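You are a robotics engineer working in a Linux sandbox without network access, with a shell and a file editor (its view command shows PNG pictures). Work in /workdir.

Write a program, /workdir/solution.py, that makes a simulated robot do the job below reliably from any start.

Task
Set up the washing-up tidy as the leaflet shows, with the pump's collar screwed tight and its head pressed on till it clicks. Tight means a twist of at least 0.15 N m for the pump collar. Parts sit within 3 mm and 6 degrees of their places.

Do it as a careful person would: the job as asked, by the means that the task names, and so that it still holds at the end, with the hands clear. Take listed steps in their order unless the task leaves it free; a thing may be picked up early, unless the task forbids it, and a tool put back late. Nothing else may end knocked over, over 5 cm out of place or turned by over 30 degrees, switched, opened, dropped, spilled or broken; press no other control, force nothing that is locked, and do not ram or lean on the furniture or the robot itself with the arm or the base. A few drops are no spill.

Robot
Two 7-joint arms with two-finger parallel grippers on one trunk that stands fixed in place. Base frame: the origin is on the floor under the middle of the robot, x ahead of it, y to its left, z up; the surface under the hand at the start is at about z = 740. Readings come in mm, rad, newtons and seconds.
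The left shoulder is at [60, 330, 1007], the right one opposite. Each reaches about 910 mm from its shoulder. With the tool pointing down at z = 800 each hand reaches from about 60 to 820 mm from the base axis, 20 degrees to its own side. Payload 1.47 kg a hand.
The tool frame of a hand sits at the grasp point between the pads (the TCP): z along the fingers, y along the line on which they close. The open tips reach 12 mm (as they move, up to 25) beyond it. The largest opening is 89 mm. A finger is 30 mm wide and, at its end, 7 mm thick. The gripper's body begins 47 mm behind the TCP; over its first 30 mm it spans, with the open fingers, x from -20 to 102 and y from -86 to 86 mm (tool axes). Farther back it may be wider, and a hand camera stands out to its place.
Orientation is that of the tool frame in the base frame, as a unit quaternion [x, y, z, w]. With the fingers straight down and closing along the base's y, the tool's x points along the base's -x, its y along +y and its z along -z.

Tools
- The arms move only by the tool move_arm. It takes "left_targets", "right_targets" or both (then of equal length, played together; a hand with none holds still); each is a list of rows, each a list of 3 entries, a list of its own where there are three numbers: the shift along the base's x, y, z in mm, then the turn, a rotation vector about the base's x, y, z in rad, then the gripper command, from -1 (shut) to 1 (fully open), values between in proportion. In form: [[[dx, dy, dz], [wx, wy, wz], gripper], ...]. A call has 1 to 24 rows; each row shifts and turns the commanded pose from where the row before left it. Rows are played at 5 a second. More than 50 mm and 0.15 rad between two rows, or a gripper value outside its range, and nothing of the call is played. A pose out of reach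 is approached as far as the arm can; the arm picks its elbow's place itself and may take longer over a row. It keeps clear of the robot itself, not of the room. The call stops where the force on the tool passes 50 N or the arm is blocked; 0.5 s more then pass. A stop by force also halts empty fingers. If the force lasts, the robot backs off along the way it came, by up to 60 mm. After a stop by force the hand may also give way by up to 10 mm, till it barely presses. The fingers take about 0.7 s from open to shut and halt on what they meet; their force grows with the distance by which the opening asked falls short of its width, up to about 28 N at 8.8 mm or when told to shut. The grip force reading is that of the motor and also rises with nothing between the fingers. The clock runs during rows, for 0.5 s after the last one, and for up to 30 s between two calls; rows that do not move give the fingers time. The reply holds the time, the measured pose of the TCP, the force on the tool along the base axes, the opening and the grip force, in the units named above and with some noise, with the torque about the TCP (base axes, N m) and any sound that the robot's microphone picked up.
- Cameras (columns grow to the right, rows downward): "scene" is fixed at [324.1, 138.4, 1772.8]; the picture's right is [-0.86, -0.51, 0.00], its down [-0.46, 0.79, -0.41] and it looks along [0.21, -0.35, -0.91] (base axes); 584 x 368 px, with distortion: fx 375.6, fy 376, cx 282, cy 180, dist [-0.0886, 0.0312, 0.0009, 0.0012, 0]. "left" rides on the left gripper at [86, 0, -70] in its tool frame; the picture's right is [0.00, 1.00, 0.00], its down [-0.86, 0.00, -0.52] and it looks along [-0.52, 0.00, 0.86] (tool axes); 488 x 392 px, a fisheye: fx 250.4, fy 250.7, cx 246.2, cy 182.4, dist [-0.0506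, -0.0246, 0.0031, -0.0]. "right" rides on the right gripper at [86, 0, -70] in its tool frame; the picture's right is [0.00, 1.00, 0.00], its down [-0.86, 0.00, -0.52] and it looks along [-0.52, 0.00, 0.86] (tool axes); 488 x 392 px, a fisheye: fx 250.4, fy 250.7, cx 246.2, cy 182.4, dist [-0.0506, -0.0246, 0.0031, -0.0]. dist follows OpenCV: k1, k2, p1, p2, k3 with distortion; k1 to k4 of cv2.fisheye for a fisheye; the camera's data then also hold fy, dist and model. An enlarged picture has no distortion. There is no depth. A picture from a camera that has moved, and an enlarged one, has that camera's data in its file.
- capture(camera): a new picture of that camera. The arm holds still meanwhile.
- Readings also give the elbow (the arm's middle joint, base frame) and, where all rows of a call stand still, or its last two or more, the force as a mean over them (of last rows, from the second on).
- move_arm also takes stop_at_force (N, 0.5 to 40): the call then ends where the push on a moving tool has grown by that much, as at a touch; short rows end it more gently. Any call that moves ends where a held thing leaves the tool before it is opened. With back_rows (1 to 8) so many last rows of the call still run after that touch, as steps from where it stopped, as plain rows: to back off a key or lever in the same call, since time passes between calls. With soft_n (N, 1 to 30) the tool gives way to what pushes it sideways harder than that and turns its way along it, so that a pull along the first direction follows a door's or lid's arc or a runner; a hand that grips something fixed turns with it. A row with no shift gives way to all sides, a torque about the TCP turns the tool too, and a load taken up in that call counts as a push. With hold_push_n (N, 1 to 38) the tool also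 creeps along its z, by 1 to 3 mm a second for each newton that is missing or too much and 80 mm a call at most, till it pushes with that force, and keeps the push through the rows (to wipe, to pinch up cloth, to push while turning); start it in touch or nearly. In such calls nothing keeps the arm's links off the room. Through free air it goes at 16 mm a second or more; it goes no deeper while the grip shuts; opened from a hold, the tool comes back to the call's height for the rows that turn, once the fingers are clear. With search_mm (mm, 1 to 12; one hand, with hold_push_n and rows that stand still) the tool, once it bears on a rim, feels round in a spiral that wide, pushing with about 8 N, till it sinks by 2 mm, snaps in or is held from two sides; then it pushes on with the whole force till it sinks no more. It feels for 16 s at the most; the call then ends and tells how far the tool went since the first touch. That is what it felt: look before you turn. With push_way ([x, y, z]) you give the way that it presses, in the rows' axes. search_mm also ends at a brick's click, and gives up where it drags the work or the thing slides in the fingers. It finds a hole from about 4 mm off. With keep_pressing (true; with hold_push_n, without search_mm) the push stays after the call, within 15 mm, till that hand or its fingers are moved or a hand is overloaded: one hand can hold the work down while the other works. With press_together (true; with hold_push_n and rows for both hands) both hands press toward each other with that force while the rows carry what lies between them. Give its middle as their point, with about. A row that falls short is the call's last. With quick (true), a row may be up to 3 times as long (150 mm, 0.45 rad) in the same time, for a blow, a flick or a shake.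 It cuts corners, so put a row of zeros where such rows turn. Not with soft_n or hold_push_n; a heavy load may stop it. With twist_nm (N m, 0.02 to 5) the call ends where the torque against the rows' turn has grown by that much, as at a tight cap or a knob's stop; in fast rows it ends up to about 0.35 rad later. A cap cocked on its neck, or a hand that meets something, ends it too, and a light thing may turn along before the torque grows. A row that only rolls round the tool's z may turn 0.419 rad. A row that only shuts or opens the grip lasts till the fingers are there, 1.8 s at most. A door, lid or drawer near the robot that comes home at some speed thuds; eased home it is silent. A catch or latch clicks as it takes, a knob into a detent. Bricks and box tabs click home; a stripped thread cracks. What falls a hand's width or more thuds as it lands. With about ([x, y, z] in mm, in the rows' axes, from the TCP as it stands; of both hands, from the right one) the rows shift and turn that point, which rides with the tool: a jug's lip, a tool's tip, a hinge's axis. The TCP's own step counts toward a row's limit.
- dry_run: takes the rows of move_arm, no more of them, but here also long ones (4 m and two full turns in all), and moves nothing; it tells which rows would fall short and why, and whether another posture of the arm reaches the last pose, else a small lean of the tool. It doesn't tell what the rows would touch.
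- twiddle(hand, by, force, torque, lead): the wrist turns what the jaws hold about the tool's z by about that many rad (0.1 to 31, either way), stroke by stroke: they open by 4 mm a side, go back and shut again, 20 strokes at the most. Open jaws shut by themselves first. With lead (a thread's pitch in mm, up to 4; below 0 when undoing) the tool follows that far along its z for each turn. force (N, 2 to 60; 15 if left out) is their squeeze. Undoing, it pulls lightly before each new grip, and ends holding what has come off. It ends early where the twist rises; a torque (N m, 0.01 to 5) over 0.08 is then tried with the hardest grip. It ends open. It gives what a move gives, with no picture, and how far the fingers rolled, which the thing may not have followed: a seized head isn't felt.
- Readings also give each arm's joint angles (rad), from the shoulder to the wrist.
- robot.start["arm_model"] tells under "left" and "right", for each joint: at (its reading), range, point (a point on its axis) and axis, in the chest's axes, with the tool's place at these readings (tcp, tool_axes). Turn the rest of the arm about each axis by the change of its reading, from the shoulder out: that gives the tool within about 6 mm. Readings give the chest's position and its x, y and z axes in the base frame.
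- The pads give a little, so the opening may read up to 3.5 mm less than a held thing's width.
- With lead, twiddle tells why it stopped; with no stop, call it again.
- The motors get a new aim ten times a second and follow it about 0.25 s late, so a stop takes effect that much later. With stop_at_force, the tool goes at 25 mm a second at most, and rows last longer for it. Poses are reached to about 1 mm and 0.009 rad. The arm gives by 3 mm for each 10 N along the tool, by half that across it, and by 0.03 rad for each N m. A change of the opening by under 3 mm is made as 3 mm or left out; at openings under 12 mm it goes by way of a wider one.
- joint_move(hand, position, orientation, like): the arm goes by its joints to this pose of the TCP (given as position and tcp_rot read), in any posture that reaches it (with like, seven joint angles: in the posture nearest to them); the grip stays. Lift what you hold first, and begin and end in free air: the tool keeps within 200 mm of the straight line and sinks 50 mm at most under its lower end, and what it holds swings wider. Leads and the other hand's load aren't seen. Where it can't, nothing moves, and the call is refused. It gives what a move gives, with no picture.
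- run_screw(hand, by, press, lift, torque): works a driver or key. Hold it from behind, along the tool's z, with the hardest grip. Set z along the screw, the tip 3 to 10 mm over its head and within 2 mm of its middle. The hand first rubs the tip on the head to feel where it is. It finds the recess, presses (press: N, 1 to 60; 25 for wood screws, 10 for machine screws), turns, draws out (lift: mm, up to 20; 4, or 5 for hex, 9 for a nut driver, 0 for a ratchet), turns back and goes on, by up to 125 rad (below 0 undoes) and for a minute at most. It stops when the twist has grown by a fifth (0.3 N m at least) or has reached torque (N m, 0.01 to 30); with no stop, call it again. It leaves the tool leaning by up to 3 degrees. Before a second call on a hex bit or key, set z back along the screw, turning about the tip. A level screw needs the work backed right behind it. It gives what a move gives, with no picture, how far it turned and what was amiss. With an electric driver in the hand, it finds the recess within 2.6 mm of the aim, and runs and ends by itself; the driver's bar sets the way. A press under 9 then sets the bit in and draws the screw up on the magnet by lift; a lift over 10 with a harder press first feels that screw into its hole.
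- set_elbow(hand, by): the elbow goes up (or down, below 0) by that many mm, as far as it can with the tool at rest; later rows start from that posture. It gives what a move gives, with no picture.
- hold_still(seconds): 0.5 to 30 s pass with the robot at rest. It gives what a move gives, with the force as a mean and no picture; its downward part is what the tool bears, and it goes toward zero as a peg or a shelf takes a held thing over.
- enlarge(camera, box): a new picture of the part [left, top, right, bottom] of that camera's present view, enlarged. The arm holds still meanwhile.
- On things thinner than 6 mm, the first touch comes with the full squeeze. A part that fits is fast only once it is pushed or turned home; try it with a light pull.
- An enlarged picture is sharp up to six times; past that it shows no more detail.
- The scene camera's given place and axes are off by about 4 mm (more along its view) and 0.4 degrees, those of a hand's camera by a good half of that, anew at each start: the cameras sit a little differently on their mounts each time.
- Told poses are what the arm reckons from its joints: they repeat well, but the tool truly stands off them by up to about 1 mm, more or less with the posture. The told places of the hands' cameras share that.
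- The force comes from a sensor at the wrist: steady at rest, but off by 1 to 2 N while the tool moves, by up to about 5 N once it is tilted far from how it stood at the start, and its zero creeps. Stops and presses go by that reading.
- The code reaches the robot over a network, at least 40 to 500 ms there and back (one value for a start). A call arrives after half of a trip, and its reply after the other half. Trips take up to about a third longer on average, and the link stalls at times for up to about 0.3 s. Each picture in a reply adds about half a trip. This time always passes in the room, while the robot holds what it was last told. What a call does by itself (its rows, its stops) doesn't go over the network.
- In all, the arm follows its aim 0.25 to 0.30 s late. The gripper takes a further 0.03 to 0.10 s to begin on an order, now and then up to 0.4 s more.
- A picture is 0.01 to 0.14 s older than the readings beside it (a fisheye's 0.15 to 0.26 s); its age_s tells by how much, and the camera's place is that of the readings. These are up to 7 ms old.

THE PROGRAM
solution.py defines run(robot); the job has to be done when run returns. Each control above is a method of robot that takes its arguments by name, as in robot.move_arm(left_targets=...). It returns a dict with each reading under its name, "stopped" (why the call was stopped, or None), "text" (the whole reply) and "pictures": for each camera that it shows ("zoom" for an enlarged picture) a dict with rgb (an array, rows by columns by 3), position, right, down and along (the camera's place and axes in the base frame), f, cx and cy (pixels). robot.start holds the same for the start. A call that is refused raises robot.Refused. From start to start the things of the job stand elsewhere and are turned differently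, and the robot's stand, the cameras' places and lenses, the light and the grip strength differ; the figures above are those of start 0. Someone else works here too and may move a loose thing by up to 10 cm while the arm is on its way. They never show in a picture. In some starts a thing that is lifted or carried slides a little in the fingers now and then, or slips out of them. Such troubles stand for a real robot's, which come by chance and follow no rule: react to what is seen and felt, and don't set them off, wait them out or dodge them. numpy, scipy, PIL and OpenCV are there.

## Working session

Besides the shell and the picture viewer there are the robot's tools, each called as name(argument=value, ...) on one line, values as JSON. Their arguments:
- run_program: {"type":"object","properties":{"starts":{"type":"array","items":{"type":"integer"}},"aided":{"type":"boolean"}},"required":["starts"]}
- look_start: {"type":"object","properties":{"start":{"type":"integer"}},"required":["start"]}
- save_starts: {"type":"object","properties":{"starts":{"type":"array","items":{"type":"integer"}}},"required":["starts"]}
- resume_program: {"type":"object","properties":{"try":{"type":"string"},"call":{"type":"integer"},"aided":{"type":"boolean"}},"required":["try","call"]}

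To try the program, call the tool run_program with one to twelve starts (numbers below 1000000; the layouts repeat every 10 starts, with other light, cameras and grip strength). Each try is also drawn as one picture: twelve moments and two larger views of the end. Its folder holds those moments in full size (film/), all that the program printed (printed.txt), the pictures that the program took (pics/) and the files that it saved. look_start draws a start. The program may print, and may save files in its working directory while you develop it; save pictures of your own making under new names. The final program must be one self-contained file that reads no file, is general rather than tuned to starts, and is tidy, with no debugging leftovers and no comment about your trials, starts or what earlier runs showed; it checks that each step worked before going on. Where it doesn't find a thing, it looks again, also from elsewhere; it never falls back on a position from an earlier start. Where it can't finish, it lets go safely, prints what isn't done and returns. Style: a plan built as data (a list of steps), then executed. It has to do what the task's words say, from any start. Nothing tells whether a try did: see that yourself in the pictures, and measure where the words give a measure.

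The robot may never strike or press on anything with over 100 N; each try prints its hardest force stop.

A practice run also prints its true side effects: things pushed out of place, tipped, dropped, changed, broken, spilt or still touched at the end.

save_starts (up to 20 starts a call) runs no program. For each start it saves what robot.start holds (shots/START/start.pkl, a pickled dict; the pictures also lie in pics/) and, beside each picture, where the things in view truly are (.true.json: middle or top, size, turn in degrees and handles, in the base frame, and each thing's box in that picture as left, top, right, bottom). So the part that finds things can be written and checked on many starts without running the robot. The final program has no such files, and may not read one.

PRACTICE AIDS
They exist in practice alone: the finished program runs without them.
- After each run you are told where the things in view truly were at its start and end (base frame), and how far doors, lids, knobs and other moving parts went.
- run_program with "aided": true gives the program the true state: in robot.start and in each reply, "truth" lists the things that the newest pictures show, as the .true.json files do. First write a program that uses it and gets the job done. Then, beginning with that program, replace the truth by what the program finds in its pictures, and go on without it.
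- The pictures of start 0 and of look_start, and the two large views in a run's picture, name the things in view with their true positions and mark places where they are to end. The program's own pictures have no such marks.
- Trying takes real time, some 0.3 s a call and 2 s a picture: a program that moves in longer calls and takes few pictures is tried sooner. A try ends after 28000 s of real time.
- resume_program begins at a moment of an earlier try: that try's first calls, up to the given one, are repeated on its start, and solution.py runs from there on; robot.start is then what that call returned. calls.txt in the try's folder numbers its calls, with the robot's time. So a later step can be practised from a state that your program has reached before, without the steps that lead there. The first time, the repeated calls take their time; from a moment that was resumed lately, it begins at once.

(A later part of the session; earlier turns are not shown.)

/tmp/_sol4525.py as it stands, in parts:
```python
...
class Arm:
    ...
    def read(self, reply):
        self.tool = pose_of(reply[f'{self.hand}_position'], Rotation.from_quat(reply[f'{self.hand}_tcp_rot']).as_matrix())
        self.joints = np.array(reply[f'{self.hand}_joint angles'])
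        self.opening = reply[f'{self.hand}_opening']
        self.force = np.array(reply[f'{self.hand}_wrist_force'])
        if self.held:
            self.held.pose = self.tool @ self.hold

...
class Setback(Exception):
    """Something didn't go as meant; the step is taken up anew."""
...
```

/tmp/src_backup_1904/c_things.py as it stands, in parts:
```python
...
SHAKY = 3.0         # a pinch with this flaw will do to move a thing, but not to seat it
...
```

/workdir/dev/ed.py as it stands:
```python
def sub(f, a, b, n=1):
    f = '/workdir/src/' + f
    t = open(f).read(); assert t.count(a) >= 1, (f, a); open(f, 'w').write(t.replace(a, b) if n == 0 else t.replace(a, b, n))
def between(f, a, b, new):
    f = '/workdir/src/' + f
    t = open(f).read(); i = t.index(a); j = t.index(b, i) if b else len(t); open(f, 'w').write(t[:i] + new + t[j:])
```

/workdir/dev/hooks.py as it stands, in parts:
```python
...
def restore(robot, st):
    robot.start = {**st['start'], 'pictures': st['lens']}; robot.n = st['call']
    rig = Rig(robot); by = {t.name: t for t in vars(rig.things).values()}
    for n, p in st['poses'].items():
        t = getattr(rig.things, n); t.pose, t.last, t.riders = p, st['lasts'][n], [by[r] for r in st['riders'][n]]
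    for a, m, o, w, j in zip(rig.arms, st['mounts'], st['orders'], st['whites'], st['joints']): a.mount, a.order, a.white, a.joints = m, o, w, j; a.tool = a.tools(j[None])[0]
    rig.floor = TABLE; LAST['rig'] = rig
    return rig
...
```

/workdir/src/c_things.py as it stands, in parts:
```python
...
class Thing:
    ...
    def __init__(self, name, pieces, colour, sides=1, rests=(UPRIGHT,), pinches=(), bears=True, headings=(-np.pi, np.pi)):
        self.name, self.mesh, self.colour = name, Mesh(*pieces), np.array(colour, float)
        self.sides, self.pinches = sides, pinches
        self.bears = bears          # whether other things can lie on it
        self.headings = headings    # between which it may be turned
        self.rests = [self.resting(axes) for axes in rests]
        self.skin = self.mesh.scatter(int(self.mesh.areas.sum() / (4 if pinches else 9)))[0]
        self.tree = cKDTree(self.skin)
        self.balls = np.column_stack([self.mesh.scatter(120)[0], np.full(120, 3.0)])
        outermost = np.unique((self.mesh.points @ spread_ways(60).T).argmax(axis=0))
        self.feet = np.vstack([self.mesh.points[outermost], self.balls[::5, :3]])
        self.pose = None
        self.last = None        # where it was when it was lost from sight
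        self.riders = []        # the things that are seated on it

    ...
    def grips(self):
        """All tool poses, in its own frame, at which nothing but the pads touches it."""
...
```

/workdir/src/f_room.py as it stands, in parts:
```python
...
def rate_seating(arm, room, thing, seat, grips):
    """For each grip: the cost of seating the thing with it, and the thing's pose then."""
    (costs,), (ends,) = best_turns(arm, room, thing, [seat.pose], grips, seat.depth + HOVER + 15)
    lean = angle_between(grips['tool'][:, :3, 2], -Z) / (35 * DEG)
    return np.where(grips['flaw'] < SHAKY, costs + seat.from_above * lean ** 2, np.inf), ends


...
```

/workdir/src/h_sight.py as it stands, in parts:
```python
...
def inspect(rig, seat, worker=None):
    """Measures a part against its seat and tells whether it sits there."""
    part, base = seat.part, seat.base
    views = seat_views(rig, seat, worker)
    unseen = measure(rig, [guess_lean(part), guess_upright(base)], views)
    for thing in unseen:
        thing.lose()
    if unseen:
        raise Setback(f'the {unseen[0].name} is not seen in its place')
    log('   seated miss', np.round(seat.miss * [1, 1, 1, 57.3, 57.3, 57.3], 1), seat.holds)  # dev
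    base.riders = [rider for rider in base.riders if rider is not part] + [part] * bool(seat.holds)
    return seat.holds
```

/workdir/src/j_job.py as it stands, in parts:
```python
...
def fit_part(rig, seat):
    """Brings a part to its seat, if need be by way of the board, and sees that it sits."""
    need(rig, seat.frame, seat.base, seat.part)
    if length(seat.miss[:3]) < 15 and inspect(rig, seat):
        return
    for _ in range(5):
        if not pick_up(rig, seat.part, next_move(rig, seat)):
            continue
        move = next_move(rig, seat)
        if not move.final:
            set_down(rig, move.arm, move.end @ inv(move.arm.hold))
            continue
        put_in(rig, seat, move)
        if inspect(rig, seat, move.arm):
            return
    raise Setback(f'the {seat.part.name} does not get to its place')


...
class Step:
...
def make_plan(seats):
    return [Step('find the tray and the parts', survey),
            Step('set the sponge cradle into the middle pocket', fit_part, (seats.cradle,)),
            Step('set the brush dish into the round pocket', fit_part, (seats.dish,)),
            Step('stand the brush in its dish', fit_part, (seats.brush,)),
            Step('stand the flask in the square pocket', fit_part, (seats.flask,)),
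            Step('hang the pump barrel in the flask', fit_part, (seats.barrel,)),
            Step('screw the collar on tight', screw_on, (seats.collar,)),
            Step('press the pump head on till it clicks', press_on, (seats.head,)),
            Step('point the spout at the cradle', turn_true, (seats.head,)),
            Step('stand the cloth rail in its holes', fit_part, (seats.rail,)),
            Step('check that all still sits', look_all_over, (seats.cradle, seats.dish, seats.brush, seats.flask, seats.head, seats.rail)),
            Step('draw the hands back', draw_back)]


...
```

```bash
cd /workdir; cat src/d_vision.py src/e_search.py
```

```text
# ---------------------------------------------------------------- fitting shapes to pictures

class Pinhole:
    """A camera without distortion."""

    def __init__(self, pose, f, centre):
        self.pose, self.f, self.centre = pose, f, np.array(centre)

    @property
    def eye(self):
        return self.pose[:3, 3]

    def project(self, points):
        local = carry(inv(self.pose), points)
        depth = np.maximum(local[..., 2], 1.0)
        return local[..., :2] / depth[..., None] * self.f + self.centre, depth

    def scale(self, point):
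        """Pixels to a mm at that point."""
        return self.f / float(self.project(point)[1])

    def hidden(self, points, things, slack=1.2):
        """Which points lie behind one of the (mesh, pose) pairs."""
        spots, depths = self.project(points)
        spots = spots.astype(np.float32)
        covered = np.zeros(len(points), bool)
        for mesh, pose in things if len(points) else ():
            eye = carry(inv(pose), self.eye)
            faces = mesh.faces[((eye - mesh.points[mesh.faces[:, 0]]) * mesh.normals).sum(axis=1) > 0]
            pixels, depth = self.project(carry(pose, mesh.points))
            corners, depth = pixels[faces].astype(np.float32), depth[faces]
            low, high = corners.min(axis=1), corners.max(axis=1)
            near = ((high >= spots.min(axis=0)) & (low <= spots.max(axis=0))).all(axis=1) & (depth.min(axis=1) > 1)
            corners, depth, low, high = corners[near], depth[near], low[near], high[near]
            point, face = np.nonzero((spots[:, :1] >= low[:, 0]) & (spots[:, :1] <= high[:, 0])
                                     & (spots[:, 1:] >= low[:, 1]) & (spots[:, 1:] <= high[:, 1]))
            a = corners[face] - spots[point, None]
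            b, c = np.roll(a, -1, axis=1), np.roll(a, -2, axis=1)
            shares = c[..., 0] * b[..., 1] - c[..., 1] * b[..., 0]
            within = (shares >= 0).all(axis=1) & (shares.sum(axis=1) > 1e-3)
            shares, point, face = shares[within], point[within], face[within]
            covered[point[shares.sum(axis=1) / (shares / depth[face]).sum(axis=1) < depths[point] - slack]] = True
        return covered

    def edge_points(self, mesh, pose, count):
        """Points on the edges that a mesh shows, in the mesh's frame, the edges' directions and the points' spacing."""
        eye = carry(inv(pose), self.eye)
        facing = (unit(eye - mesh.points[mesh.faces[:, 0]]) * mesh.normals).sum(axis=1)[mesh.beside]
        rim = facing[:, 0] * facing[:, 1] < 0
        ends = mesh.points[mesh.edges[rim | (mesh.creased & (facing.min(axis=1) > 0))]]
        ways = ends[:, 1] - ends[:, 0]
        lengths = length(np.cross(ways, unit(ends[:, 0] - eye)))
        run = np.cumsum(lengths)
        along = (np.arange(count) + 0.5) / count * run[-1]
        edge = np.searchsorted(run, along)
        points = ends[edge, 1] - ways[edge] * ((run[edge] - along) / lengths[edge])[:, None]
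        keep = ~self.hidden(carry(pose, points), [(mesh, pose)])
        return points[keep], unit(ways[edge])[keep], run[-1] / count

    def across(self, points, ways):
        """The pixels of edge points and the directions across the edges there."""
        pixels = self.project(points)[0]
        along = unit(self.project(points + 0.1 * ways)[0] - pixels)
        return pixels, np.stack([-along[:, 1], along[:, 0]], axis=1)


class View(Pinhole):
    """An enlarged picture, its camera and the edges in it."""

    def __init__(self, picture, arm, robot_balls):
        self.arm, self.told = arm, camera_pose(picture)
        super().__init__(self.told @ arm.mount, picture['f'], (picture['cx'], picture['cy']))
        local = carry(inv(self.pose), robot_balls[:, :3])
        self.balls = robot_balls[(local[:, 2] > 0) & (length(local) > robot_balls[:, 3] + 12)]
        self.rgb = cv2.GaussianBlur(picture['rgb'].astype(np.float32), (0, 0), 1.1)
        self.size = np.array(self.rgb.shape[1::-1])
        slopes = [cv2.Scharr(self.rgb, cv2.CV_32F, dx, 1 - dx) / 32 for dx in (1, 0)]
        grey = [slope.mean(axis=2, keepdims=True) for slope in slopes]
        self.slopes = [mean + 1.6 * (slope - mean) for slope, mean in zip(slopes, grey)]
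        self.grain = max(0.25, float(np.quantile(length(self.slopes[0][::3, ::3]), 0.4)))

    def inside(self, pixels, margin=3):
        return ((pixels >= margin) & (pixels < self.size - margin)).all(axis=-1)

    def outline(self, mesh, pose, count, others=()):
        """The edge points of a mesh that nothing covers, their directions, their share of all and the length they span."""
        points, ways, spacing = self.edge_points(mesh, pose, count)
        placed = carry(pose, points)
        keep = self.inside(self.project(placed)[0])
        keep[keep] = ~screened(self.eye, placed[keep], self.balls)
        keep[keep] = ~self.hidden(placed[keep], others)
        return points[keep], ways[keep], keep.sum() / max(len(keep), 1), keep.sum() * spacing

    @cached_property
    def edge_map(self):
        """Which pixels lie on an edge, and the direction across the edge there."""
        sx, sy = self.slopes
        xx, xy, yy = (sx * sx).sum(axis=2), (sx * sy).sum(axis=2), (sy * sy).sum(axis=2)
        soft = np.hypot(*(length(cv2.GaussianBlur(slope, (0, 0), 2.5)) for slope in self.slopes))
        across, rise = np.arctan2(2 * xy, xx - yy) / 2, 20 * np.maximum(np.sqrt(xx + yy) - soft, 0) / self.grain
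        return cv2.Canny(*(np.int16(rise * wave(across)) for wave in (np.cos, np.sin)), 40, 70, L2gradient=True) > 0, across

    def edges_near(self, pixels, normals, reach, most=4):
        """The clearest edges within `reach` pixels along each normal: their offsets and how clear they are (0 to 1)."""
        step = max(0.7, reach / 30)
        offsets = np.arange(-np.ceil(reach / step) - 1, np.ceil(reach / step) + 2) * step
        tangents = np.stack([normals[:, 1], -normals[:, 0]], axis=1)
        line = pixels[:, None] + offsets[:, None] * normals[:, None]
        sx, sy = (sum(cv2.remap(slope, (line + side * tangents[:, None]).astype(np.float32), None, cv2.INTER_LINEAR)
                      for side in (-2, 0, 2)) / 3 for slope in self.slopes)
        nx, ny = normals[:, 0, None, None], normals[:, 1, None, None]
        rise, skew = ((sx * nx + sy * ny) ** 2).sum(axis=2), ((sy * nx - sx * ny) ** 2).sum(axis=2)
        rise, clean = np.sqrt(rise), np.maximum(rise - 4 * skew, 0)
        before, here, after = rise[:, :-2], rise[:, 1:-1], rise[:, 2:]
        power = np.where((here > before) & (here >= after), clean[:, 1:-1], 0)
        found = offsets[1:-1] + step * np.clip(0.5 * (before - after) / np.minimum(before - 2 * here + after, -1e-6), -1, 1)
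        best = np.argsort(-power, axis=1)[:, :most]
        power = np.take_along_axis(power, best, axis=1)
        return np.take_along_axis(found, best, axis=1), power / (power + (2.5 * self.grain) ** 2)


def screened(eye, points, balls):
    """Which points have one of the balls between themselves and the eye."""
    centres = balls[:, :3] - eye
    along = unit(points - eye) @ centres.T
    return ((length(centres) ** 2 - along ** 2 < (balls[:, 3] + 1.5) ** 2)
            & (along > 0) & (along < length(points - eye)[:, None] + 2)).any(axis=1)


def camera_pose(picture):
    axes = np.column_stack([picture['right'], picture['down'], picture['along']])
    return pose_of(picture['position'], Rotation.from_matrix(axes).as_matrix())


class Match:
    """The edge points of one thing in one view, each with the picture's edges that it may belong to."""

    def __init__(self, view, mesh, pose, reach, others, count):
        self.view = view
        self.points, ways, self.share, self.span = view.outline(mesh, pose, count, others)
        self.scale = view.scale(carry(pose, mesh.middle))
        if len(self.points):
            self.pixels, self.normals = view.across(carry(pose, self.points), ways @ pose[:3, :3].T)
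            self.offsets, self.clearness = view.edges_near(self.pixels, self.normals, max(reach * self.scale, 4))

    def misses(self, pose, blur):
        """For each point: how far it lies from its likely edge (mm), its weight, and the pull of that edge in space."""
        placed = carry(pose, self.points)
        pixels, depth = self.view.project(placed)
        gaps = (self.offsets - ((pixels - self.pixels) * self.normals).sum(axis=1)[:, None]) / self.scale
        likely = self.clearness * np.exp(-0.5 * (gaps / max(blur, 0.8 / self.scale)) ** 2)
        total = (likely ** 2).sum(axis=1) + 1e-12
        slant = ((pixels - self.view.centre) * self.normals).sum(axis=1) / self.view.f
        pull = np.column_stack([self.normals, -slant]) * (self.view.f / depth / self.scale)[:, None]
        return (likely ** 2 * gaps).sum(axis=1) / total, likely.max(axis=1), pull @ self.view.pose[:3, :3].T, placed


@dataclass
class Guess:
    """A thing's pose and how far it may be off: along x, y, z and about them."""
    thing: Thing
    pose: np.ndarray
    slack: np.ndarray
    rivals: list = ()           # other poses from which it may be found
    scores: np.ndarray = None   # for each view, the share of its visible edges that the picture bears out
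    shares: np.ndarray = None   # for each view, the share of its edges that should be visible
    spans: np.ndarray = None    # for each view, the length of those edges

    @property
    def body(self):
        return self.thing.mesh, self.pose

    @property
    def middle(self):
        return carry(self.pose, self.thing.mesh.middle)

    @property
    def score(self):
        return float(self.scores @ self.shares / (self.shares.sum() + 0.03))

    @property
    def gain(self):
        """The length of edge that it explains beyond chance."""
        return float((self.scores - 0.22) @ self.spans)


LOOSE = np.array([6, 6, 6, 0.15, 0.15, 0.15])
LEVEL = np.array([6, 6, 3, 0.003, 0.003, 0.1])
GROUNDED = np.array([6, 6, 0.4, 0.003, 0.003, 0.1])
CAMERA_SLACK = np.full(3, 0.6)
MOUNT_SLACK = np.array([3, 3, 3, 0.006, 0.006, 0.006])
WIDE, FINE = (5, 3.5, 2.4), (1.6, 1.0, 0.6, 0.4)
KEPT, SURE = 0.33, 0.42     # the scores from which a thing counts as still in its place, and as found anew
PLAIN, CLEAR = 0.58, 0.8    # those from which no other place is tried for it, and no other fit


def fit(guesses, views, others, blurs, calibrate=False, count=260):
    """Moves the guesses till their edges lie on those of the pictures, and scores them.

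    Each camera may be a little off as well; `calibrate` also finds how the cameras sit on their mounts.
    """
    arms = list(dict.fromkeys(view.arm for view in views)) if calibrate else []
    starts, offsets = [guess.pose for guess in guesses], np.zeros((len(views), 3))
    slack = np.hstack([guess.slack for guess in guesses] + [CAMERA_SLACK] * len(views) + [MOUNT_SLACK] * len(arms))
    first_view, first_mount = 6 * len(guesses), 6 * len(guesses) + 3 * len(views)
    for view in views:
        view.pose = view.told @ view.arm.mount
    for blur in blurs:
        matches = [[Match(view, *guess.body, 3 * blur, others + [g.body for g in guesses if g is not guess], count)
                    for view in views] for guess in guesses]
        for _ in range(3):
            gone = np.hstack([twist_between(start, guess.pose, guess.thing.mesh.middle) for start, guess in zip(starts, guesses)]
                             + [offsets.ravel()] + [twist_between(np.eye(4), arm.mount, np.zeros(3)) for arm in arms])
            stiffness, force = np.diag(slack ** -2.0), -gone / slack ** 2
            for i, guess in enumerate(guesses):
                guess.scores = np.zeros(len(views))
                guess.shares, guess.spans = np.transpose([(match.share, match.span) for match in matches[i]])
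                for k, view in enumerate(views):
                    if len(matches[i][k].points) < 8:
                        continue
                    gaps, weights, pulls, points = matches[i][k].misses(guess.pose, blur)
                    effects = np.zeros((len(gaps), len(slack)))
                    effects[:, 6 * i:6 * i + 6] = np.hstack([pulls, np.cross(points - guess.middle, pulls)])
                    effects[:, first_view + 3 * k:first_view + 3 * k + 3] = -pulls
                    if calibrate:
                        at, axes = first_mount + 6 * arms.index(view.arm), view.pose[:3, :3]
                        effects[:, at:at + 6] = -np.hstack([pulls @ axes, np.cross(points - view.eye, pulls) @ axes])
                    weighted = effects.T * weights / (2 * blur) ** 2
                    stiffness, force = stiffness + weighted @ effects, force + weighted @ gaps
                    guess.scores[k] = weights.mean()
            step = 1.2 * np.linalg.solve(stiffness, force)
            for guess, twist in zip(guesses, step[:first_view].reshape(-1, 6)):
                guess.pose = twisted(guess.pose, twist, guess.middle)
            for arm, twist in zip(arms, step[first_mount:].reshape(-1, 6)):
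                arm.mount = arm.mount @ pose_of(twist[:3], rot(twist[3:]))
            offsets += step[first_view:first_mount].reshape(-1, 3)
            for view, offset in zip(views, offsets):
                view.pose = shifted(view.told @ view.arm.mount, offset)
    return guesses


def refit(guess, views, others):
    """The best of several fits: from the guess, from its rivals, and from all round the best of these."""
    def better(best, pose, blurs):
        if best.score > CLEAR:
            return best
        other, = fit([Guess(guess.thing, pose, guess.slack)], views, others, blurs, count=180)
        return other if other.score > best.score + 0.02 else best

    found, = fit([Guess(guess.thing, guess.pose, guess.slack)], views, others, FINE, count=180)
    for pose in [guess.pose, *guess.rivals]:
        found = better(found, pose, WIDE + FINE)
    for pose in [shifted(found.pose, by * axis) for axis, slack in zip((X, Y, Z), guess.slack) for by in (-2.5, 2.5) if slack > 1]:
        found = better(found, pose, FINE[1:])
    return found


# ---------------------------------------------------------------- searching pictures for a thing

BENCH = np.array([[250, -680], [1050, 680]])    # the corners of the area in which things are sought
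BINS = 8                                        # edge directions that are told apart
UNBOUNDED = 5000                                # a depth beyond everything
ASPECTS = spread_ways(128)
CHANCE = np.random.default_rng(1)


def tones_of(rgb):
    """Colours as warmth, greenness and lightness, each on a log scale."""
    red, green, blue = np.moveaxis(np.log(rgb), -1, 0)
    return np.stack([red - blue, green - (red + blue) / 2, green], axis=-1)


@lru_cache(None)
def sketches(mesh):
    """For each aspect of a mesh: 40 edge points, the directions of those edges, and 12 points on its faces."""
    skin, normals = mesh.scatter(150)
    drawn = []
    for aspect in ASPECTS:
        axes = rot(turn_onto(Z, -aspect))
        camera = Pinhole(pose_of(mesh.middle + (400 + mesh.radius) * aspect, axes), 500, (0, 0))
        points, ways, _ = camera.edge_points(mesh, np.eye(4), 160)
        facing = np.where(camera.hidden(skin, [(mesh, np.eye(4))]), -1, normals @ aspect)
        faces = skin[facing >= min(0.35, facing.max())]
        points, ways, faces = (each[np.linspace(0, len(each) - 1, count).astype(int)]
                               for each, count in ((points, 40), (ways, 40), (faces, 12)))
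        drawn.append(np.vstack([points, points + ways, faces]))
    return np.array(drawn, np.float32)


class Relief:
    """The height of whatever is known to stand on the bench: of what can bear a thing, and of what is only in the way."""
    CELL = 3.0

    def __init__(self, things):
        self.heights, self.roofs = np.full((2, *(np.ptp(BENCH, axis=0) / self.CELL).astype(int)), TABLE, np.float32)
        for thing in things:
            points = carry(thing.pose, thing.skin)
            np.maximum.at(self.heights if thing.bears else self.roofs, self.cells(points), np.float32(points[:, 2]))
        self.heights, self.roofs = (cv2.erode(cv2.dilate(each, np.ones((3, 3))), np.ones((5, 5))) for each in (self.heights, self.roofs))

    def cells(self, points):
        cells = np.clip(((points[..., :2] - BENCH[0]) / self.CELL).astype(int), 0, np.array(self.heights.shape) - 1)
        return cells[..., 0], cells[..., 1]

    def admits(self, thing, poses):
        """Which poses leave the thing in front of what is only in the way."""
        points = carry(poses, thing.balls[::6, :3])
        return (points[..., 2] > self.roofs[self.cells(points)] - 8).all(axis=-1)

    def settle(self, thing, poses):
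        """The poses raised or lowered till the thing touches what is under it."""
        points = carry(poses, thing.feet)
        return shifted(poses, np.outer((self.heights[self.cells(points)] - points[..., 2]).max(axis=1), Z))


class Evidence:
    """What one view tells of a thing: where edges run, where its colour shows, and how far the sight is free."""

    def __init__(self, view, thing, others):
        self.view, self.thing, self.maps = view, thing, {}
        self.scale = float(view.f * max(-view.pose[2, 2], 0.4) / (view.eye[2] - TABLE - 20))
        self.free, self.distances = self.free_depths(others), self.edge_distances(others)
        off = (tones_of((view.rgb + 3) / view.arm.white) - tones_of(thing.colour)) / (0.18, 0.06, 0.5)
        self.tint = cv2.dilate(np.float32(1 / (1 + ((off ** 2).sum(axis=2) / 3) ** 2)), self.disc(1))

    def disc(self, radius):
        return cv2.getStructuringElement(cv2.MORPH_ELLIPSE, (2 * round(radius * self.scale) + 1,) * 2)

    def nearest_depths(self, clouds, radius):
        """For each pixel, the depth of the nearest of these points, each taken as a disc of that radius."""
        depths = np.full(self.view.size[::-1], UNBOUNDED, np.float32)
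        for pixels, depth in map(self.view.project, clouds):
            shown = self.view.inside(pixels, 0) & (depth > 1)
            np.minimum.at(depths, tuple(pixels[shown].astype(int).T[::-1]), depth[shown])
        return cv2.erode(depths, self.disc(radius))

    def free_depths(self, others):
        """How far each pixel sees past the robot and the other things."""
        free = self.nearest_depths([carry(other.pose, other.skin) for other in others], 2.5) + 15
        for (column, row), depth, radius in zip(*self.view.project(self.view.balls[:, :3]), self.view.balls[:, 3]):
            if depth > radius + 5:
                cv2.circle(free, (int(column), int(row)), int((radius + 1) * self.view.f / depth), 0, -1)
        return np.pad(free[3:-3, 3:-3], 3)

    def edge_distances(self, others):
        """For each direction, how far each pixel is from an edge that runs about that way and isn't another thing's."""
        outlines = [carry(other.pose, self.view.edge_points(other.mesh, other.pose, int(8 * other.mesh.radius))[0]) for other in others]
        edges, across = self.view.edge_map
        edges = edges & (self.nearest_depths(outlines, 3) == UNBOUNDED)
        return np.array([cv2.distanceTransform(np.uint8(~edges | (np.abs(np.cos(across - way)) > 0.36)), cv2.DIST_L2, 3)
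                         for way in np.arange(BINS) * np.pi / BINS])

    def spots(self, pixels):
        """Flat indices into the picture."""
        column, row = (np.clip(pixels[..., i], 0, self.view.size[i] - 1).astype(np.int32) for i in (0, 1))
        return row * self.view.size[0] + column

    def appeal(self, points):
        """How much the picture looks like the thing round each point, and whether it shows the point."""
        reach = self.thing.mesh.radius * self.scale
        crossed = [cv2.blur(np.float32(edges < 2 * self.scale), (int(2 * reach) | 1,) * 2) for edges in self.distances]
        busy = np.max([np.minimum(crossed[i], crossed[i - BINS // 2]) for i in range(BINS // 2)], axis=0)
        tinted = cv2.blur(self.tint, (int(0.6 * reach) | 1,) * 2)
        pixels, depth = self.view.project(points)
        spots = self.spots(pixels)
        shown = self.free.take(spots) > depth
        return shown * (np.minimum(busy * self.thing.mesh.radius, 2) * tinted).take(spots), shown

    def tally(self, poses, blur):
        """For each pose, sums over its sketch: edge points met, edge points shown, face points in its colour, face points shown."""
        view, mesh = self.view, self.thing.mesh
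        local = (inv(view.pose) @ poses).astype(np.float32)
        middles = carry(local, mesh.middle[None])[:, 0]
        live = view.inside(middles[:, :2] / np.maximum(middles[:, 2:], 1) * view.f + view.centre, -mesh.radius * self.scale / 2)
        aspect = (np.einsum('ni,nij->nj', -middles[live], local[live, :3, :3]) @ ASPECTS.T).argmax(axis=1)
        points = carry(local[live], sketches(mesh)[aspect])
        pixels = points[..., :2] / np.maximum(points[..., 2:], 1) * np.float32(view.f) + view.centre.astype(np.float32)
        spots = self.spots(pixels)
        shown = self.free.take(spots) > points[..., 2]
        bins = np.rint(heading(pixels[:, 40:80] - pixels[:, :40]) * (BINS / np.pi)).astype(np.int32) % BINS
        met = self.nearness(blur).take(bins * self.free.size + spots[:, :40]) / 100
        sums = np.zeros((4, len(poses)))
        sums[:, live] = [part.mean(axis=1) for part in (met * shown[:, :40], shown[:, :40],
                                                        self.tint.take(spots[:, 80:]) * shown[:, 80:], shown[:, 80:])]
        return sums * min(self.scale, 1)

    def nearness(self, blur):
        """For each direction and pixel: how near an edge is, less what mere clutter would give, in hundredths."""
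        if blur not in self.maps:
            near = 100 * np.exp(-0.5 * np.minimum(self.distances / float(max(blur * self.scale, 1.2)), 5) ** 2)
            self.maps[blur] = np.int8([each - 0.6 * cv2.blur(each, (int(14 * blur * self.scale) | 1,) * 2) for each in near])
        return self.maps[blur]


class Search:
    """Seeks a thing that lies still among other things, in some views."""

    def __init__(self, thing, views, others):
        self.thing, self.views, self.bodies = thing, views, [(other.mesh, other.pose) for other in others]
        self.evidence = [Evidence(view, thing, others) for view in views]
        self.relief = Relief(other for other in others if other not in thing.stack)

    def rate(self, poses, blur):
        """How well the pictures bear out each pose by its edges, and by its colour."""
        met, edges, tinted, faces = sum(each.tally(poses, blur) for each in self.evidence)
        return met / (edges + 0.35), tinted / (faces + 0.02)

    def merits(self, poses, blur):
        edges, colour = self.rate(poses, blur)
        return edges * (0.15 + colour) * self.relief.admits(self.thing, poses)

    def scatter(self, rest, area, count):
        """Poses like `rest`, some of them leaning, strewn over those spots of an area that look promising."""
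        spots = np.column_stack([CHANCE.uniform(*area, (6 * count, 2)), np.zeros(6 * count)])
        spots[:, 2] = self.relief.heights[self.relief.cells(spots)]
        appeal, shown = np.sum([each.appeal(spots + carry(rest, self.thing.mesh.middle)) for each in self.evidence], axis=0)
        odds = (appeal / (shown + 0.5)) ** 2 + 1e-9
        leaning = CHANCE.random((count, 1)) < (0.3 if self.thing.pinches else 0)
        axes = rot(CHANCE.normal(size=(count, 3)) * (0.4, 0.4, 0) * leaning) @ rot(np.outer(CHANCE.uniform(*self.thing.headings, count), Z))
        return pose_of(CHANCE.choice(spots, count, p=odds / odds.sum()), axes) @ rest

    def climb(self, poses, litter=14):
        """Improves the best of many poses by trial; gives (merit, pose) pairs."""
        thing, middle, radius = self.thing, self.thing.mesh.middle, self.thing.mesh.radius
        blur, broods = max(4.5, 0.09 * radius), poses[:, None]
        for keep in np.geomspace(len(poses) / 40, 20, 6).astype(int):
            broods = self.relief.settle(thing, broods.reshape(-1, 4, 4)).reshape(broods.shape)
            merits = self.merits(broods.reshape(-1, 4, 4), blur).reshape(broods.shape[:2])
            best = np.argsort(-merits.max(axis=1))[:keep]
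            parents, merits = broods[best, merits.argmax(axis=1)[best]], merits.max(axis=1)[best]
            blur = max(0.75 * blur, 1.5)
            steps = CHANCE.normal(size=(keep, litter, 6)) * blur * CHANCE.uniform(0.2, 1.3, (keep, litter, 1))
            steps[:, 0] = 0
            turns = rot(steps[..., 3:].reshape(-1, 3) * (1 if thing.pinches else Z) / radius).reshape(keep, litter, 3, 3)
            broods = pose_of(carry(parents, middle[None]) + steps[..., :3], turns @ parents[:, None, :3, :3]) @ pose_of(-middle)
        return list(zip(merits, parents))

    def candidates(self, area, homes=(), count=12000):
        """The likeliest poses in an area or among those of the homes, the best first."""
        found = [max(zip(1.6 * self.merits(poses, 2.0), poses), key=itemgetter(0)) for poses in homes]
        for rest in self.thing.rests:
            found += self.climb(self.scatter(rest, area, count))
        found.sort(key=itemgetter(0), reverse=True)
        distinct, alike = [], 0.04 * self.thing.mesh.radius + 1.2
        for merit, pose in found:
            if merit > max(0.5 * found[0][0], 0.05) and all(self.thing.apart(pose, other) > alike for other in distinct):
                distinct.append(pose)
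                MERITS[id(pose)] = merit  # dev
        return distinct

    def refine(self, pose):
        """Fits the thing from this pose; it is taken to lie level on what is under it unless the pictures speak against that."""
        thing = self.thing
        free, = fit([Guess(thing, pose, LOOSE if thing.pinches else 2 * LEVEL)], self.views, self.bodies, WIDE + FINE)
        ups = (np.array(thing.rests)[:, None] @ spins(thing.sides))[..., 2, :3].reshape(-1, 3) @ free.pose[:3, :3].T
        up = ups[np.argmax(ups[:, 2])]
        if angle_between(up, Z) > 16 * DEG:
            return free
        flat = twisted(free.pose, np.hstack([np.zeros(3), turn_onto(up, Z)]), free.middle)
        settled = self.relief.settle(thing, flat[None])[0]
        level = Guess(thing, settled, GROUNDED) if abs(settled[2, 3] - flat[2, 3]) < 4 else Guess(thing, flat, LEVEL)
        fit([level], self.views, self.bodies, WIDE[-1:] + FINE)
        return level if level.score > 0.88 * free.score else free

    def best(self, poses):
        """The best fit from any of these poses, an upright one being preferred; None if none is convincing."""
        guesses = [self.refine(pose) for pose in poses]
        for guess in guesses: note(self, guess)  # dev
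        sure = [guess for guess in guesses if guess.score > SURE and self.relief.admits(self.thing, guess.pose)
                and self.rate(guess.pose[None], 2.0)[1][0] > 0.3]
        best = max(sure, key=lambda guess: guess.gain * (1 + 0.15 * guess.pose[2, 2]), default=None)
        best = best and refit(best, self.views, self.bodies)
        if guesses: show(best or guesses[0], self.views, self.bodies, best is None)  # dev
        return best
```

```bash
cd /workdir; cat dev/sim.py dev/t_cover.py dev/t_seq.py dev/load.py dev/brief.sh dev/t_why.py
```

```text
"""Kinematic stand-in for the robot, with perfect sight, to fuzz the planning."""
exec(open('/workdir/dev/t_seq.py').read())
import io, contextlib
TRUTH, STATS, OUT = {}, {}, []
def log(*a): OUT.append(' '.join(map(str, a)))
def print(*a, **k): OUT.append('>>> ' + ' '.join(map(str, a))); STATS.setdefault('say', []).append(' '.join(map(str, a)))
def show(*a): pass
def note(*a): pass
def verdict(rig): pass
def skip_step(rig, k, step): log('STEP', k, step.title); return k == 0
def count(k): STATS[k] = STATS.get(k, 0) + 1
def true_hit(rig, arm, joints):
    room = rig.room(arm); g = room.to_other_arm(arm.balls(joints)).min()
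    if g < 0: log('   ARMS TOUCH %.0f' % g); count('arms touch')
def fake_call(rig, control, **a):
    count('calls'); stopped = None
    if control == 'joint_move':
        arm = next(x for x in rig.arms if x.hand == a['hand']); true_hit(rig, arm, np.linspace(arm.joints, a['like'], 20))
        arm.joints = np.array(a['like']); arm.tool = pose_of(a['position'], Rotation.from_quat(a['orientation']).as_matrix()); count('joint moves')
        if arm.held and DROPS.get(arm.held.name) and RNG.random() < 0.7 and STATS.get('lifted') is arm.held and arm.joints is not None:
            DROPS[arm.held.name] -= 1; t = arm.held; TRUTH[t.name] = drop_pose(rig, t, t.middle); arm.held = None; arm.opening = 0; t.lose()
            log('   DROP', t.name, np.round(carry(TRUTH[t.name], t.mesh.middle)), np.round(TRUTH[t.name][2, :3], 2)); raise Setback('slipped (put in by the test)')
    elif control == 'move_arm':
        arm = next(x for x in rig.arms if x.hand + '_targets' in a); rows = a[arm.hand + '_targets']; tool = arm.tool
        for shift, turn, order in rows: tool = pose_of(tool[:3, 3] + shift, rot(turn) @ tool[:3, :3])
        if a.get('stop_at_force') == 4: tool = shifted(tool, 8 * Z); stopped = 'force'
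        if not np.allclose(tool, arm.tool):
            (j,), (ok,) = arm.solve(tool[None], arm.joints)
            if not ok: (j,), (ok,) = arm.solve(tool[None], j)
            if not ok: log('   UNREACHED', np.round(j, 2)); count('unreached')
            true_hit(rig, arm, j[None])
            if PRESSED.get('thing'): TRUTH[PRESSED['thing'].name] = shifted(TRUTH[PRESSED['thing'].name], (tool - arm.tool)[:3, 3] * (1, 1, 0))
            arm.joints, arm.tool = j, tool
        arm.opening = (order + 1) * 44 if order > -1 else GRIPW.get(arm.hand, 0)
        if order > -1: GRIPW.pop(arm.hand, None)
    elif control == 'twiddle': stopped = 'torque'
    for arm in rig.arms:
        if arm.held: TRUTH[arm.held.name] = arm.held.pose = arm.tool @ arm.hold; STATS['lifted'] = arm.held
    return stopped
GRIPW, DROPS, PRESSED = {}, {}, {}
Rig.call = fake_call
_close = close_on
def close_on(rig, arm, thing, at, grip):
    GRIPW[arm.hand] = 0; o = rig.open_to
    def open_to(arm_, opening):
        if opening == 0: GRIPW[arm.hand] = grip['width'] - 1
        o(arm_, opening)
    rig.open_to = open_to
    try: _close(rig, arm, thing, at, grip)
    finally: del rig.open_to
def push_down(rig, arm, depth, most): rig.clicks += 1
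def snap(rig, arm, points):
    local = carry(inv(arm.tool @ CAMERA), points.mean(axis=0)[None])[0]
    if angle_between(local, Z) > 50 * DEG: count('no picture'); log('   NO PICTURE', arm.hand); return None
    return SimpleNamespace(eye=(arm.tool @ CAMERA)[:3, 3], arm=arm)
Rig.snap = snap
_watch = Rig.watch
def watch(rig, arm, *a, **k):
    ok = _watch(rig, arm, *a, **k)
    if not ok: count('no view'); log('   NO VIEW', arm.hand)
    return ok
Rig.watch = watch
def good(g): g.pose = TRUTH[g.thing.name]; g.scores, g.shares, g.spans = np.ones(2), np.ones(2), np.ones(2); return g
def fit(guesses, *a, **k): return [good(g) for g in guesses]
def refit(g, *a): return good(g)
class Search:
    def __init__(s, thing, views, others): s.thing = thing
    def candidates(s, *a, **k): p = TRUTH[s.thing.name]; MERITS[id(p)] = 1; return [p]
    def best(s, poses):
        return good(Guess(s.thing, None, LOOSE)) if length(carry(poses[0] - TRUTH[s.thing.name], s.thing.mesh.middle)) < 45 else None
def drop_pose(rig, t, near, spread=45):
    """A random resting pose near a point that penetrates nothing."""
    others = [SimpleNamespace(pose=TRUTH[o.name], skin=o.skin, bears=o.bears) for o in vars(rig.things).values() if o is not t and o.name in TRUTH]
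    relief = Relief(others); tree = cKDTree(np.vstack([carry(o.pose, o.skin) for o in others]))
    while True:
        rest = t.rests[RNG.integers(len(t.rests))] if spread or RNG.random() < 0.25 else t.rests[0]
        xy = near[:2] + RNG.normal(size=2) * spread if spread else near[:2] + RNG.uniform((-140, -290), (230, 370))
        p = relief.settle(t, (pose_of((*xy, 0), rot(RNG.uniform(0, 6.3) * Z)) @ rest)[None])[0]
        pts = carry(p, t.skin[::3]); gap = pts[:, 2] - relief.heights[relief.cells(pts)]; low = pts[:, 2].min()
        floor = relief.heights[relief.cells(pts)]
        if low < 751 and gap.min() > -1 and np.median(floor) > low - 2 and relief.admits(t, p) and tree.query(pts[pts[:, 2] > low + 4])[0].min() > 1.5: return p
def simulate(seed, drops=0, fresh=False):
    global RNG
    RNG = np.random.default_rng(seed); rig = layout(seed % 10); TRUTH.clear(); STATS.clear(); OUT.clear(); GRIPW.clear(); DROPS.clear()
    rig.robot = Counted(rig.robot); parts = [getattr(rig.things, k) for k in ('cradle', 'dish', 'brush', 'flask', 'collar', 'head')]
    for t in vars(rig.things).values():
        if not (fresh and t in parts): TRUTH[t.name] = t.pose
    for t in parts if fresh else ():
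        TRUTH[t.name] = t.pose = drop_pose(rig, t, rig.things.tray.middle, 0)
    names = [t.name for t in vars(rig.things).values() if t.pinches]
    for _ in range(drops): k = names[RNG.integers(8)]; DROPS[k] = DROPS.get(k, 0) + 1
    with rig.keeping_above(TALLEST): single_out(rig, rig.things.collar, [rig.things.collar.pose])
    globals()['maybe_resumed'] = lambda r: rig
    t0 = time.process_time(); run(FakeRobot(0)); STATS.pop('lifted', 0); said = [s for s in STATS.pop('say') if 'by the test' not in s]
    os.makedirs('/tmp/sim', exist_ok=True); open(f'/tmp/sim/{seed}.txt', 'w').write('\n'.join(OUT))
    _print(seed, 'OK  ' if 'set up' in said[-1] else 'FAIL', '%.0fs' % (time.process_time() - t0), STATS, list(dict.fromkeys(s[:110] for s in said[:-1])), flush=True)
    return rig
if 'sim.py' in sys.argv[0]:
    drops, fresh = int(sys.argv[1]), int(sys.argv[2])
    for seed in range(int(sys.argv[3]), int(sys.argv[4])): simulate(seed, drops, fresh)
exec(open('/workdir/dev/sim.py').read())
ORDER=('cradle','dish','brush','flask','barrel','collar','head','rail')
def scene(k,seed):
    global RNG
    RNG=np.random.default_rng(seed); rig=layout(seed%10)
    for o in ORDER[:ORDER.index(k)]: getattr(rig.things,o).pose=getattr(rig.seats,o).pose
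    t=getattr(rig.things,k); seat=getattr(rig.seats,k); TRUTH.clear(); TRUTH.update({x.name:x.pose for x in vars(rig.things).values()})
    s=RNG.random(); t.pose=drop_pose(rig,t,s*t.middle+(1-s)*seat.pose[:3,3],40)
    return rig,t,seat
def chain(rig,t,seat):
    out=[]
    for _ in range(4):
        rooms={arm: rig.room(arm, t, parked=True) for arm in rig.arms}
        m=plan_move(rooms, seat, rig.things.board)
        if m is None:
            d=plan_drag(rooms,t,rig.things.board) if 'plan_drag' in globals() else None
            if d is None: out.append('NONE'); return False,out
            out.append('drag%s t%.0f'%(np.round((d.end-d.start)[:2,3]),angle_between((d.start@d.grip['tool'])[:3,2],-Z)/DEG)); t.pose=d.end; continue
        out.append('w%.0f/f%.1f c%.0f t%.0f>%.0f%s'%(m.grip['width'],m.grip['flaw'],m.cost,angle_between((m.start@m.grip['tool'])[:3,2],-Z)/DEG,angle_between((m.end@m.grip['tool'])[:3,2],-Z)/DEG,'' if m.final else ' up%.0f'%m.end[2,2]))
        if m.final: return True,out
        t.pose=m.end
    return False,out
if 't_cover' in sys.argv[0]:
  for k in sys.argv[3:]:
    n=0; t0=time.time(); seeds=range(int(sys.argv[1]),int(sys.argv[2]))
    for seed in seeds:
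        rig,t,seat=scene(k,seed); head='%s %d at %s up %s'%(k,seed,np.round(t.middle-rig.things.tray.pose[:3,3]).astype(int),np.round(t.pose[2,:3],1)+0)
        ok,out=chain(rig,t,seat); n+=ok
        if not ok or os.environ.get('V'): _print('  ','ok  ' if ok else 'FAIL',head,' | '.join(out),flush=True)
    _print(k,n,'of',len(seeds),'%.0fs'%(time.time()-t0),flush=True)
exec(open('/workdir/dev/t_why.py').read())
import json
P=pickle.load(open('/workdir/dev/poses.pkl','rb'))
def layout(n):
    rig=Rig(FakeRobot(n)); th=rig.things; rig.floor=TABLE
    T={}
    for f in glob.glob(f'/workdir/shots/{n}/pics/*.true.json'):
        d=json.load(open(f)); d=d if isinstance(d,list) else d.get('things',d)
        for t in d:
            if t['name'] in NAMES: T[NAMES[t['name']]]=t
    x,y=T['tray']['centre'][:2]; R=rot(-90*DEG*Z)
    th.tray.pose=pose_of((x,y,750),R); th.board.pose=pose_of((x+25,y,740),R)
    th.leaflet.pose=P[n]['poses']['leaflet'] if n in P else shifted(P[0]['poses']['leaflet'],(50,0,0))
    th.rail.pose=rig.seats.rail_holder.pose; th.barrel.pose=rig.seats.barrel_holder.pose
    for k in ('cradle','dish','brush','flask','collar','head'):
        t=getattr(th,k)
        if n in P and T[k]['tilt']>2: t.pose=P[n]['poses'][k]
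        else: t.pose=pose_of(T[k]['centre'],rot(T[k]['yaw']*DEG*Z))@pose_of(-t.mesh.middle)
    for a in rig.arms: a.joints=PARKED.copy(); a.tool=a.tools(PARKED[None])[0]
    return rig
if 't_seq' in sys.argv[0]:
  for n in map(int,sys.argv[1:]):
    rig=layout(n); print('== layout',n)
    for k in ('cradle','dish','brush','flask','barrel','collar','head','rail'):
        seat=getattr(rig.seats,k); t0=time.time()
        m=plan_move({arm: rig.room(arm, seat.part, parked=True) for arm in rig.arms}, seat, rig.things.board)
        if m is None or m.cost>3: print(' ',k,describe(m) if m else None,'%.0fs'%(time.time()-t0))
        if m is None or m.cost>10:
            m=plan_move({arm: rig.room(arm, seat.part, rig.things.rail, parked=True) for arm in rig.arms}, seat, rig.things.board)
            print('      without rail',describe(m) if m else None)
        seat.part.pose=seat.pose
import sys, glob, os
text = ''.join(open(f).read() for f in sorted(glob.glob('/workdir/src/*.py'))) + open('/workdir/dev/hooks.py').read()
open('/tmp/_sol%d.py' % os.getpid() + '','w').write(text)
exec(compile(text, '/tmp/_sol%d.py' % os.getpid() + '', 'exec'))
class FakeRobot:
    Refused = RuntimeError
    def __init__(s, n): s.start = pickle.load(open(f'/workdir/shots/{n}/start.pkl', 'rb'))
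#!/bin/bash
# brief.sh run : the notable lines of a run's log
grep -E "BAD|>>>|^   !|  move |changed|refused|posture|searched|False|STEP|END|seek" runs/$1/log.txt | sed -E 's/np.float64//g; s/: the force on the tool changed by.*//; s/ cpu [0-9]+//' | cut -c1-${2:-210}
exec(open('/workdir/dev/t_plan.py').read())
def why(rig,thing,*but):
    for arm in rig.arms:
        room=rig.room(arm,thing,*but,parked=True); rise=room.rise(thing,thing.pose)
        G=thing.grips; var=(thing.pose@spins(thing.sides))
        tools=(var[None]@G['tool'][:,None]).reshape(-1,4,4); g=np.repeat(G,thing.sides)
        ok=tools[:,2,2]<0.1
        ok&=np.array([ (carry(t,hand_balls(round(w))[:,:3])[:,2]-hand_balls(round(w))[:,3]).min()>TABLE+1 for t,w in zip(tools,g['width'])])
        tools,g=tools[ok],g[ok]
        j,v=arm.solve(tools); away=withdrawn(tools,g['stand_off']); above=shifted(tools,rise*Z)
        v1=arm.solve(away,j)[1]; v2=arm.solve(above,j)[1]
        cl=lambda T,f: np.array([room.clearance(moved_balls(t[None],hand_balls(f(w))))[0] for t,w in zip(T,g['width'])])
        c0=cl(tools,gap_for); c1=cl(away,gap_for); c2=cl(above,round); c3=room.clearance(arm.limb_balls(j))
        print(arm.hand,'rise',rise,'n',len(tools),'ik',v.sum(),'ik all',(v&v1&v2).sum(),'| hand at',(c0>.8).sum(),'away',((c0>.8)&(c1>.8)).sum(),'above',((c0>.8)&(c1>.8)&(c2>.8)).sum(),'| ik+hand',(v&(c0>.8)).sum(),(v&v1&v2&(c0>.8)).sum(),(v&v1&v2&(c0>.8)&(c1>.8)&(c2>.8)).sum(),'limbs',(v&v1&v2&(c0>.8)&(c1>.8)&(c2>.8)&(c3>.8)).sum())
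        score=np.where(v,np.minimum(c0,10),-99)
        for i in np.argsort(-score)[:4]: print('    w %.0f flaw %.1f tilt %.0f az %.0f cam %.0f ik %d%d%d gaps %.1f %.1f %.1f %.1f'%(g['width'][i],g['flaw'][i],angle_between(tools[i,:3,2],-Z)/DEG,heading(tools[i,:3,2])/DEG,heading(tools[i,:3,0])/DEG,v[i],v1[i],v2[i],c0[i],c1[i],c2[i],c3[i]),j[i])
def from_state(run,k): return restore(Counted(FakeRobot(0)),pickle.load(open(f'/workdir/runs/{run}/state{k}.pkl','rb')))
if 't_why' in sys.argv[0]:
    rig=from_state(sys.argv[1],int(sys.argv[2])); th=rig.things; t=getattr(th,sys.argv[3])
    print({k:np.round(x.middle).tolist() for k,x in vars(th).items() if x.pose is not None}, 'tilt', angle_between(t.pose[:3,2],Z)/DEG)
    why(rig,t); print('without rail'); why(rig,t,th.rail)
```

```bash
cd /workdir; export OMP_NUM_THREADS=1 OPENBLAS_NUM_THREADS=1; cat > /tmp/e1.py <<'EOF'
exec(open('/workdir/dev/ed.py').read())
sub('f_room.py', "    return np.where(grips['flaw'] < SHAKY, costs + seat.from_above * lean ** 2, np.inf), ends",
 "    return costs + seat.from_above * lean ** 2 + seat.push * np.maximum(grips['flaw'] - 1, 0), ends")
sub('c_things.py', "self.riders = []        # the things", "self.riders = set()     # the things")
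sub('h_sight.py', """    base.riders = [rider for rider in base.riders if rider is not part] + [part] * bool(seat.holds)
""", """    base.riders = base.riders | {part} if seat.holds else base.riders - {part}
""")
sub('j_job.py', """        return
    for _ in range(5):
        if not pick_up""", """        return
    if seat.part.riders:
        raise Setback(f'the {seat.part.name} is off its place, with other parts on it')
    seat.base.riders.discard(seat.part)
    for _ in range(5):
        if not pick_up""")
sub('j_job.py', """            Step('draw the hands back'""", """            Step('check the spout', turn_true, (seats.head,)),
            Step('draw the hands back'""")
t=open('/workdir/dev/hooks.py').read().replace("[by[r] for r in st['riders'][n]]","{by[r] for r in st['riders'][n]}"); open('/workdir/dev/hooks.py','w').write(t)
EOF
python3 /tmp/e1.py; (timeout 550 python3 dev/t_cover.py 0 20 head collar dish barrel > /tmp/c1.txt 2>&1 &); timeout 550 python3 dev/t_cover.py 0 20 cradle brush flask rail > /tmp/c2.txt 2>&1; sleep 20; cat /tmp/c1.txt /tmp/c2.txt | cut -c1-200
```

```text
   FAIL head 0 at [145 139  12] up [ 0. -1.  0.] w22/f2.0 c48 t0>0 up0 | w22/f2.0 c48 t0>0 up0 | w22/f2.0 c48 t0>0 up0 | w22/f2.0 c48 t0>0 up0
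   FAIL head 1 at [70 -2 11] up [ 0.  0. -1.] NONE
   FAIL head 2 at [95 98 11] up [ 0.  0. -1.] w24/f0.0 c62 t0>0 up-1 | w24/f0.0 c62 t0>0 up-1 | w24/f0.0 c62 t0>0 up-1 | w24/f0.0 c62 t0>0 up-1
   FAIL head 3 at [97 70 12] up [0. 1. 0.] w22/f2.0 c51 t0>0 up0 | w22/f2.0 c48 t0>0 up0 | w22/f2.0 c48 t0>0 up0 | w22/f2.0 c48 t0>0 up0
   FAIL head 4 at [90 68 12] up [ 0. -1.  0.] NONE
   FAIL head 7 at [ 85 118  12] up [ 0. -1.  0.] w59/f4.0 c51 t0>0 up0 | w22/f2.0 c48 t0>0 up0 | w22/f2.0 c48 t0>0 up0 | w22/f2.0 c48 t0>0 up0
   FAIL head 11 at [-60 137  11] up [ 0.  0. -1.] w59/f4.0 c64 t0>0 up-1 | w24/f0.0 c62 t0>0 up-1 | w24/f0.0 c62 t0>0 up-1 | w24/f0.0 c62 t0>0 up-1
   FAIL head 12 at [ 76 133  11] up [ 0.  0. -1.] w24/f0.0 c62 t0>0 up-1 | w24/f0.0 c62 t0>0 up-1 | w24/f0.0 c62 t0>0 up-1 | w24/f0.0 c62 t0>0 up-1
   FAIL head 13 at [239  68   1] up [ 0.  0. -1.] NONE
   FAIL head 14 at [130  93  12] up [0. 1. 0.] w22/f2.0 c49 t0>0 up0 | w22/f2.0 c48 t0>0 up0 | w22/f2.0 c48 t0>0 up0 | w22/f2.0 c48 t0>0 up0
   FAIL head 15 at [224  48   2] up [ 0. -1.  0.] NONE
   FAIL head 16 at [114  49  12] up [0. 1. 0.] NONE
   FAIL head 18 at [84  4 12] up [0. 1. 0.] NONE
   FAIL head 19 at [106 115  12] up [ 0. -1.  0.] w22/f2.0 c48 t0>0 up0 | w22/f2.0 c48 t0>0 up0 | w22/f2.0 c48 t0>0 up0 | w22/f2.0 c48 t0>0 up0
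head 6 of 20 77s
   FAIL collar 0 at [180  32   8] up [-1.  0.  0.] NONE
cradle 20 of 20 13s
   FAIL brush 19 at [  51 -140   20] up [-1.  0.  0.] NONE
brush 19 of 20 25s
flask 20 of 20 8s
   FAIL rail 1 at [140  16   3] up [0. 1. 0.] NONE
   FAIL rail 2 at [140 -20   3] up [0. 1. 0.] NONE
   FAIL rail 6 at [130 -28   3] up [0. 1. 0.] NONE
   FAIL rail 7 at [137   9   3] up [0. 1. 0.] NONE
   FAIL rail 9 at [129  19   3] up [0. 1. 0.] NONE
   FAIL rail 12 at [150 -34   3] up [0. 1. 0.] NONE
   FAIL rail 13 at [130 -34   3] up [0. 1. 0.] NONE
   FAIL rail 14 at [146  27   3] up [0. 1. 0.] NONE
   FAIL rail 16 at [162  26   3] up [0. 1. 0.] NONE
   FAIL rail 19 at [153  12   3] up [0. 1. 0.] NONE
rail 10 of 20 19s
```

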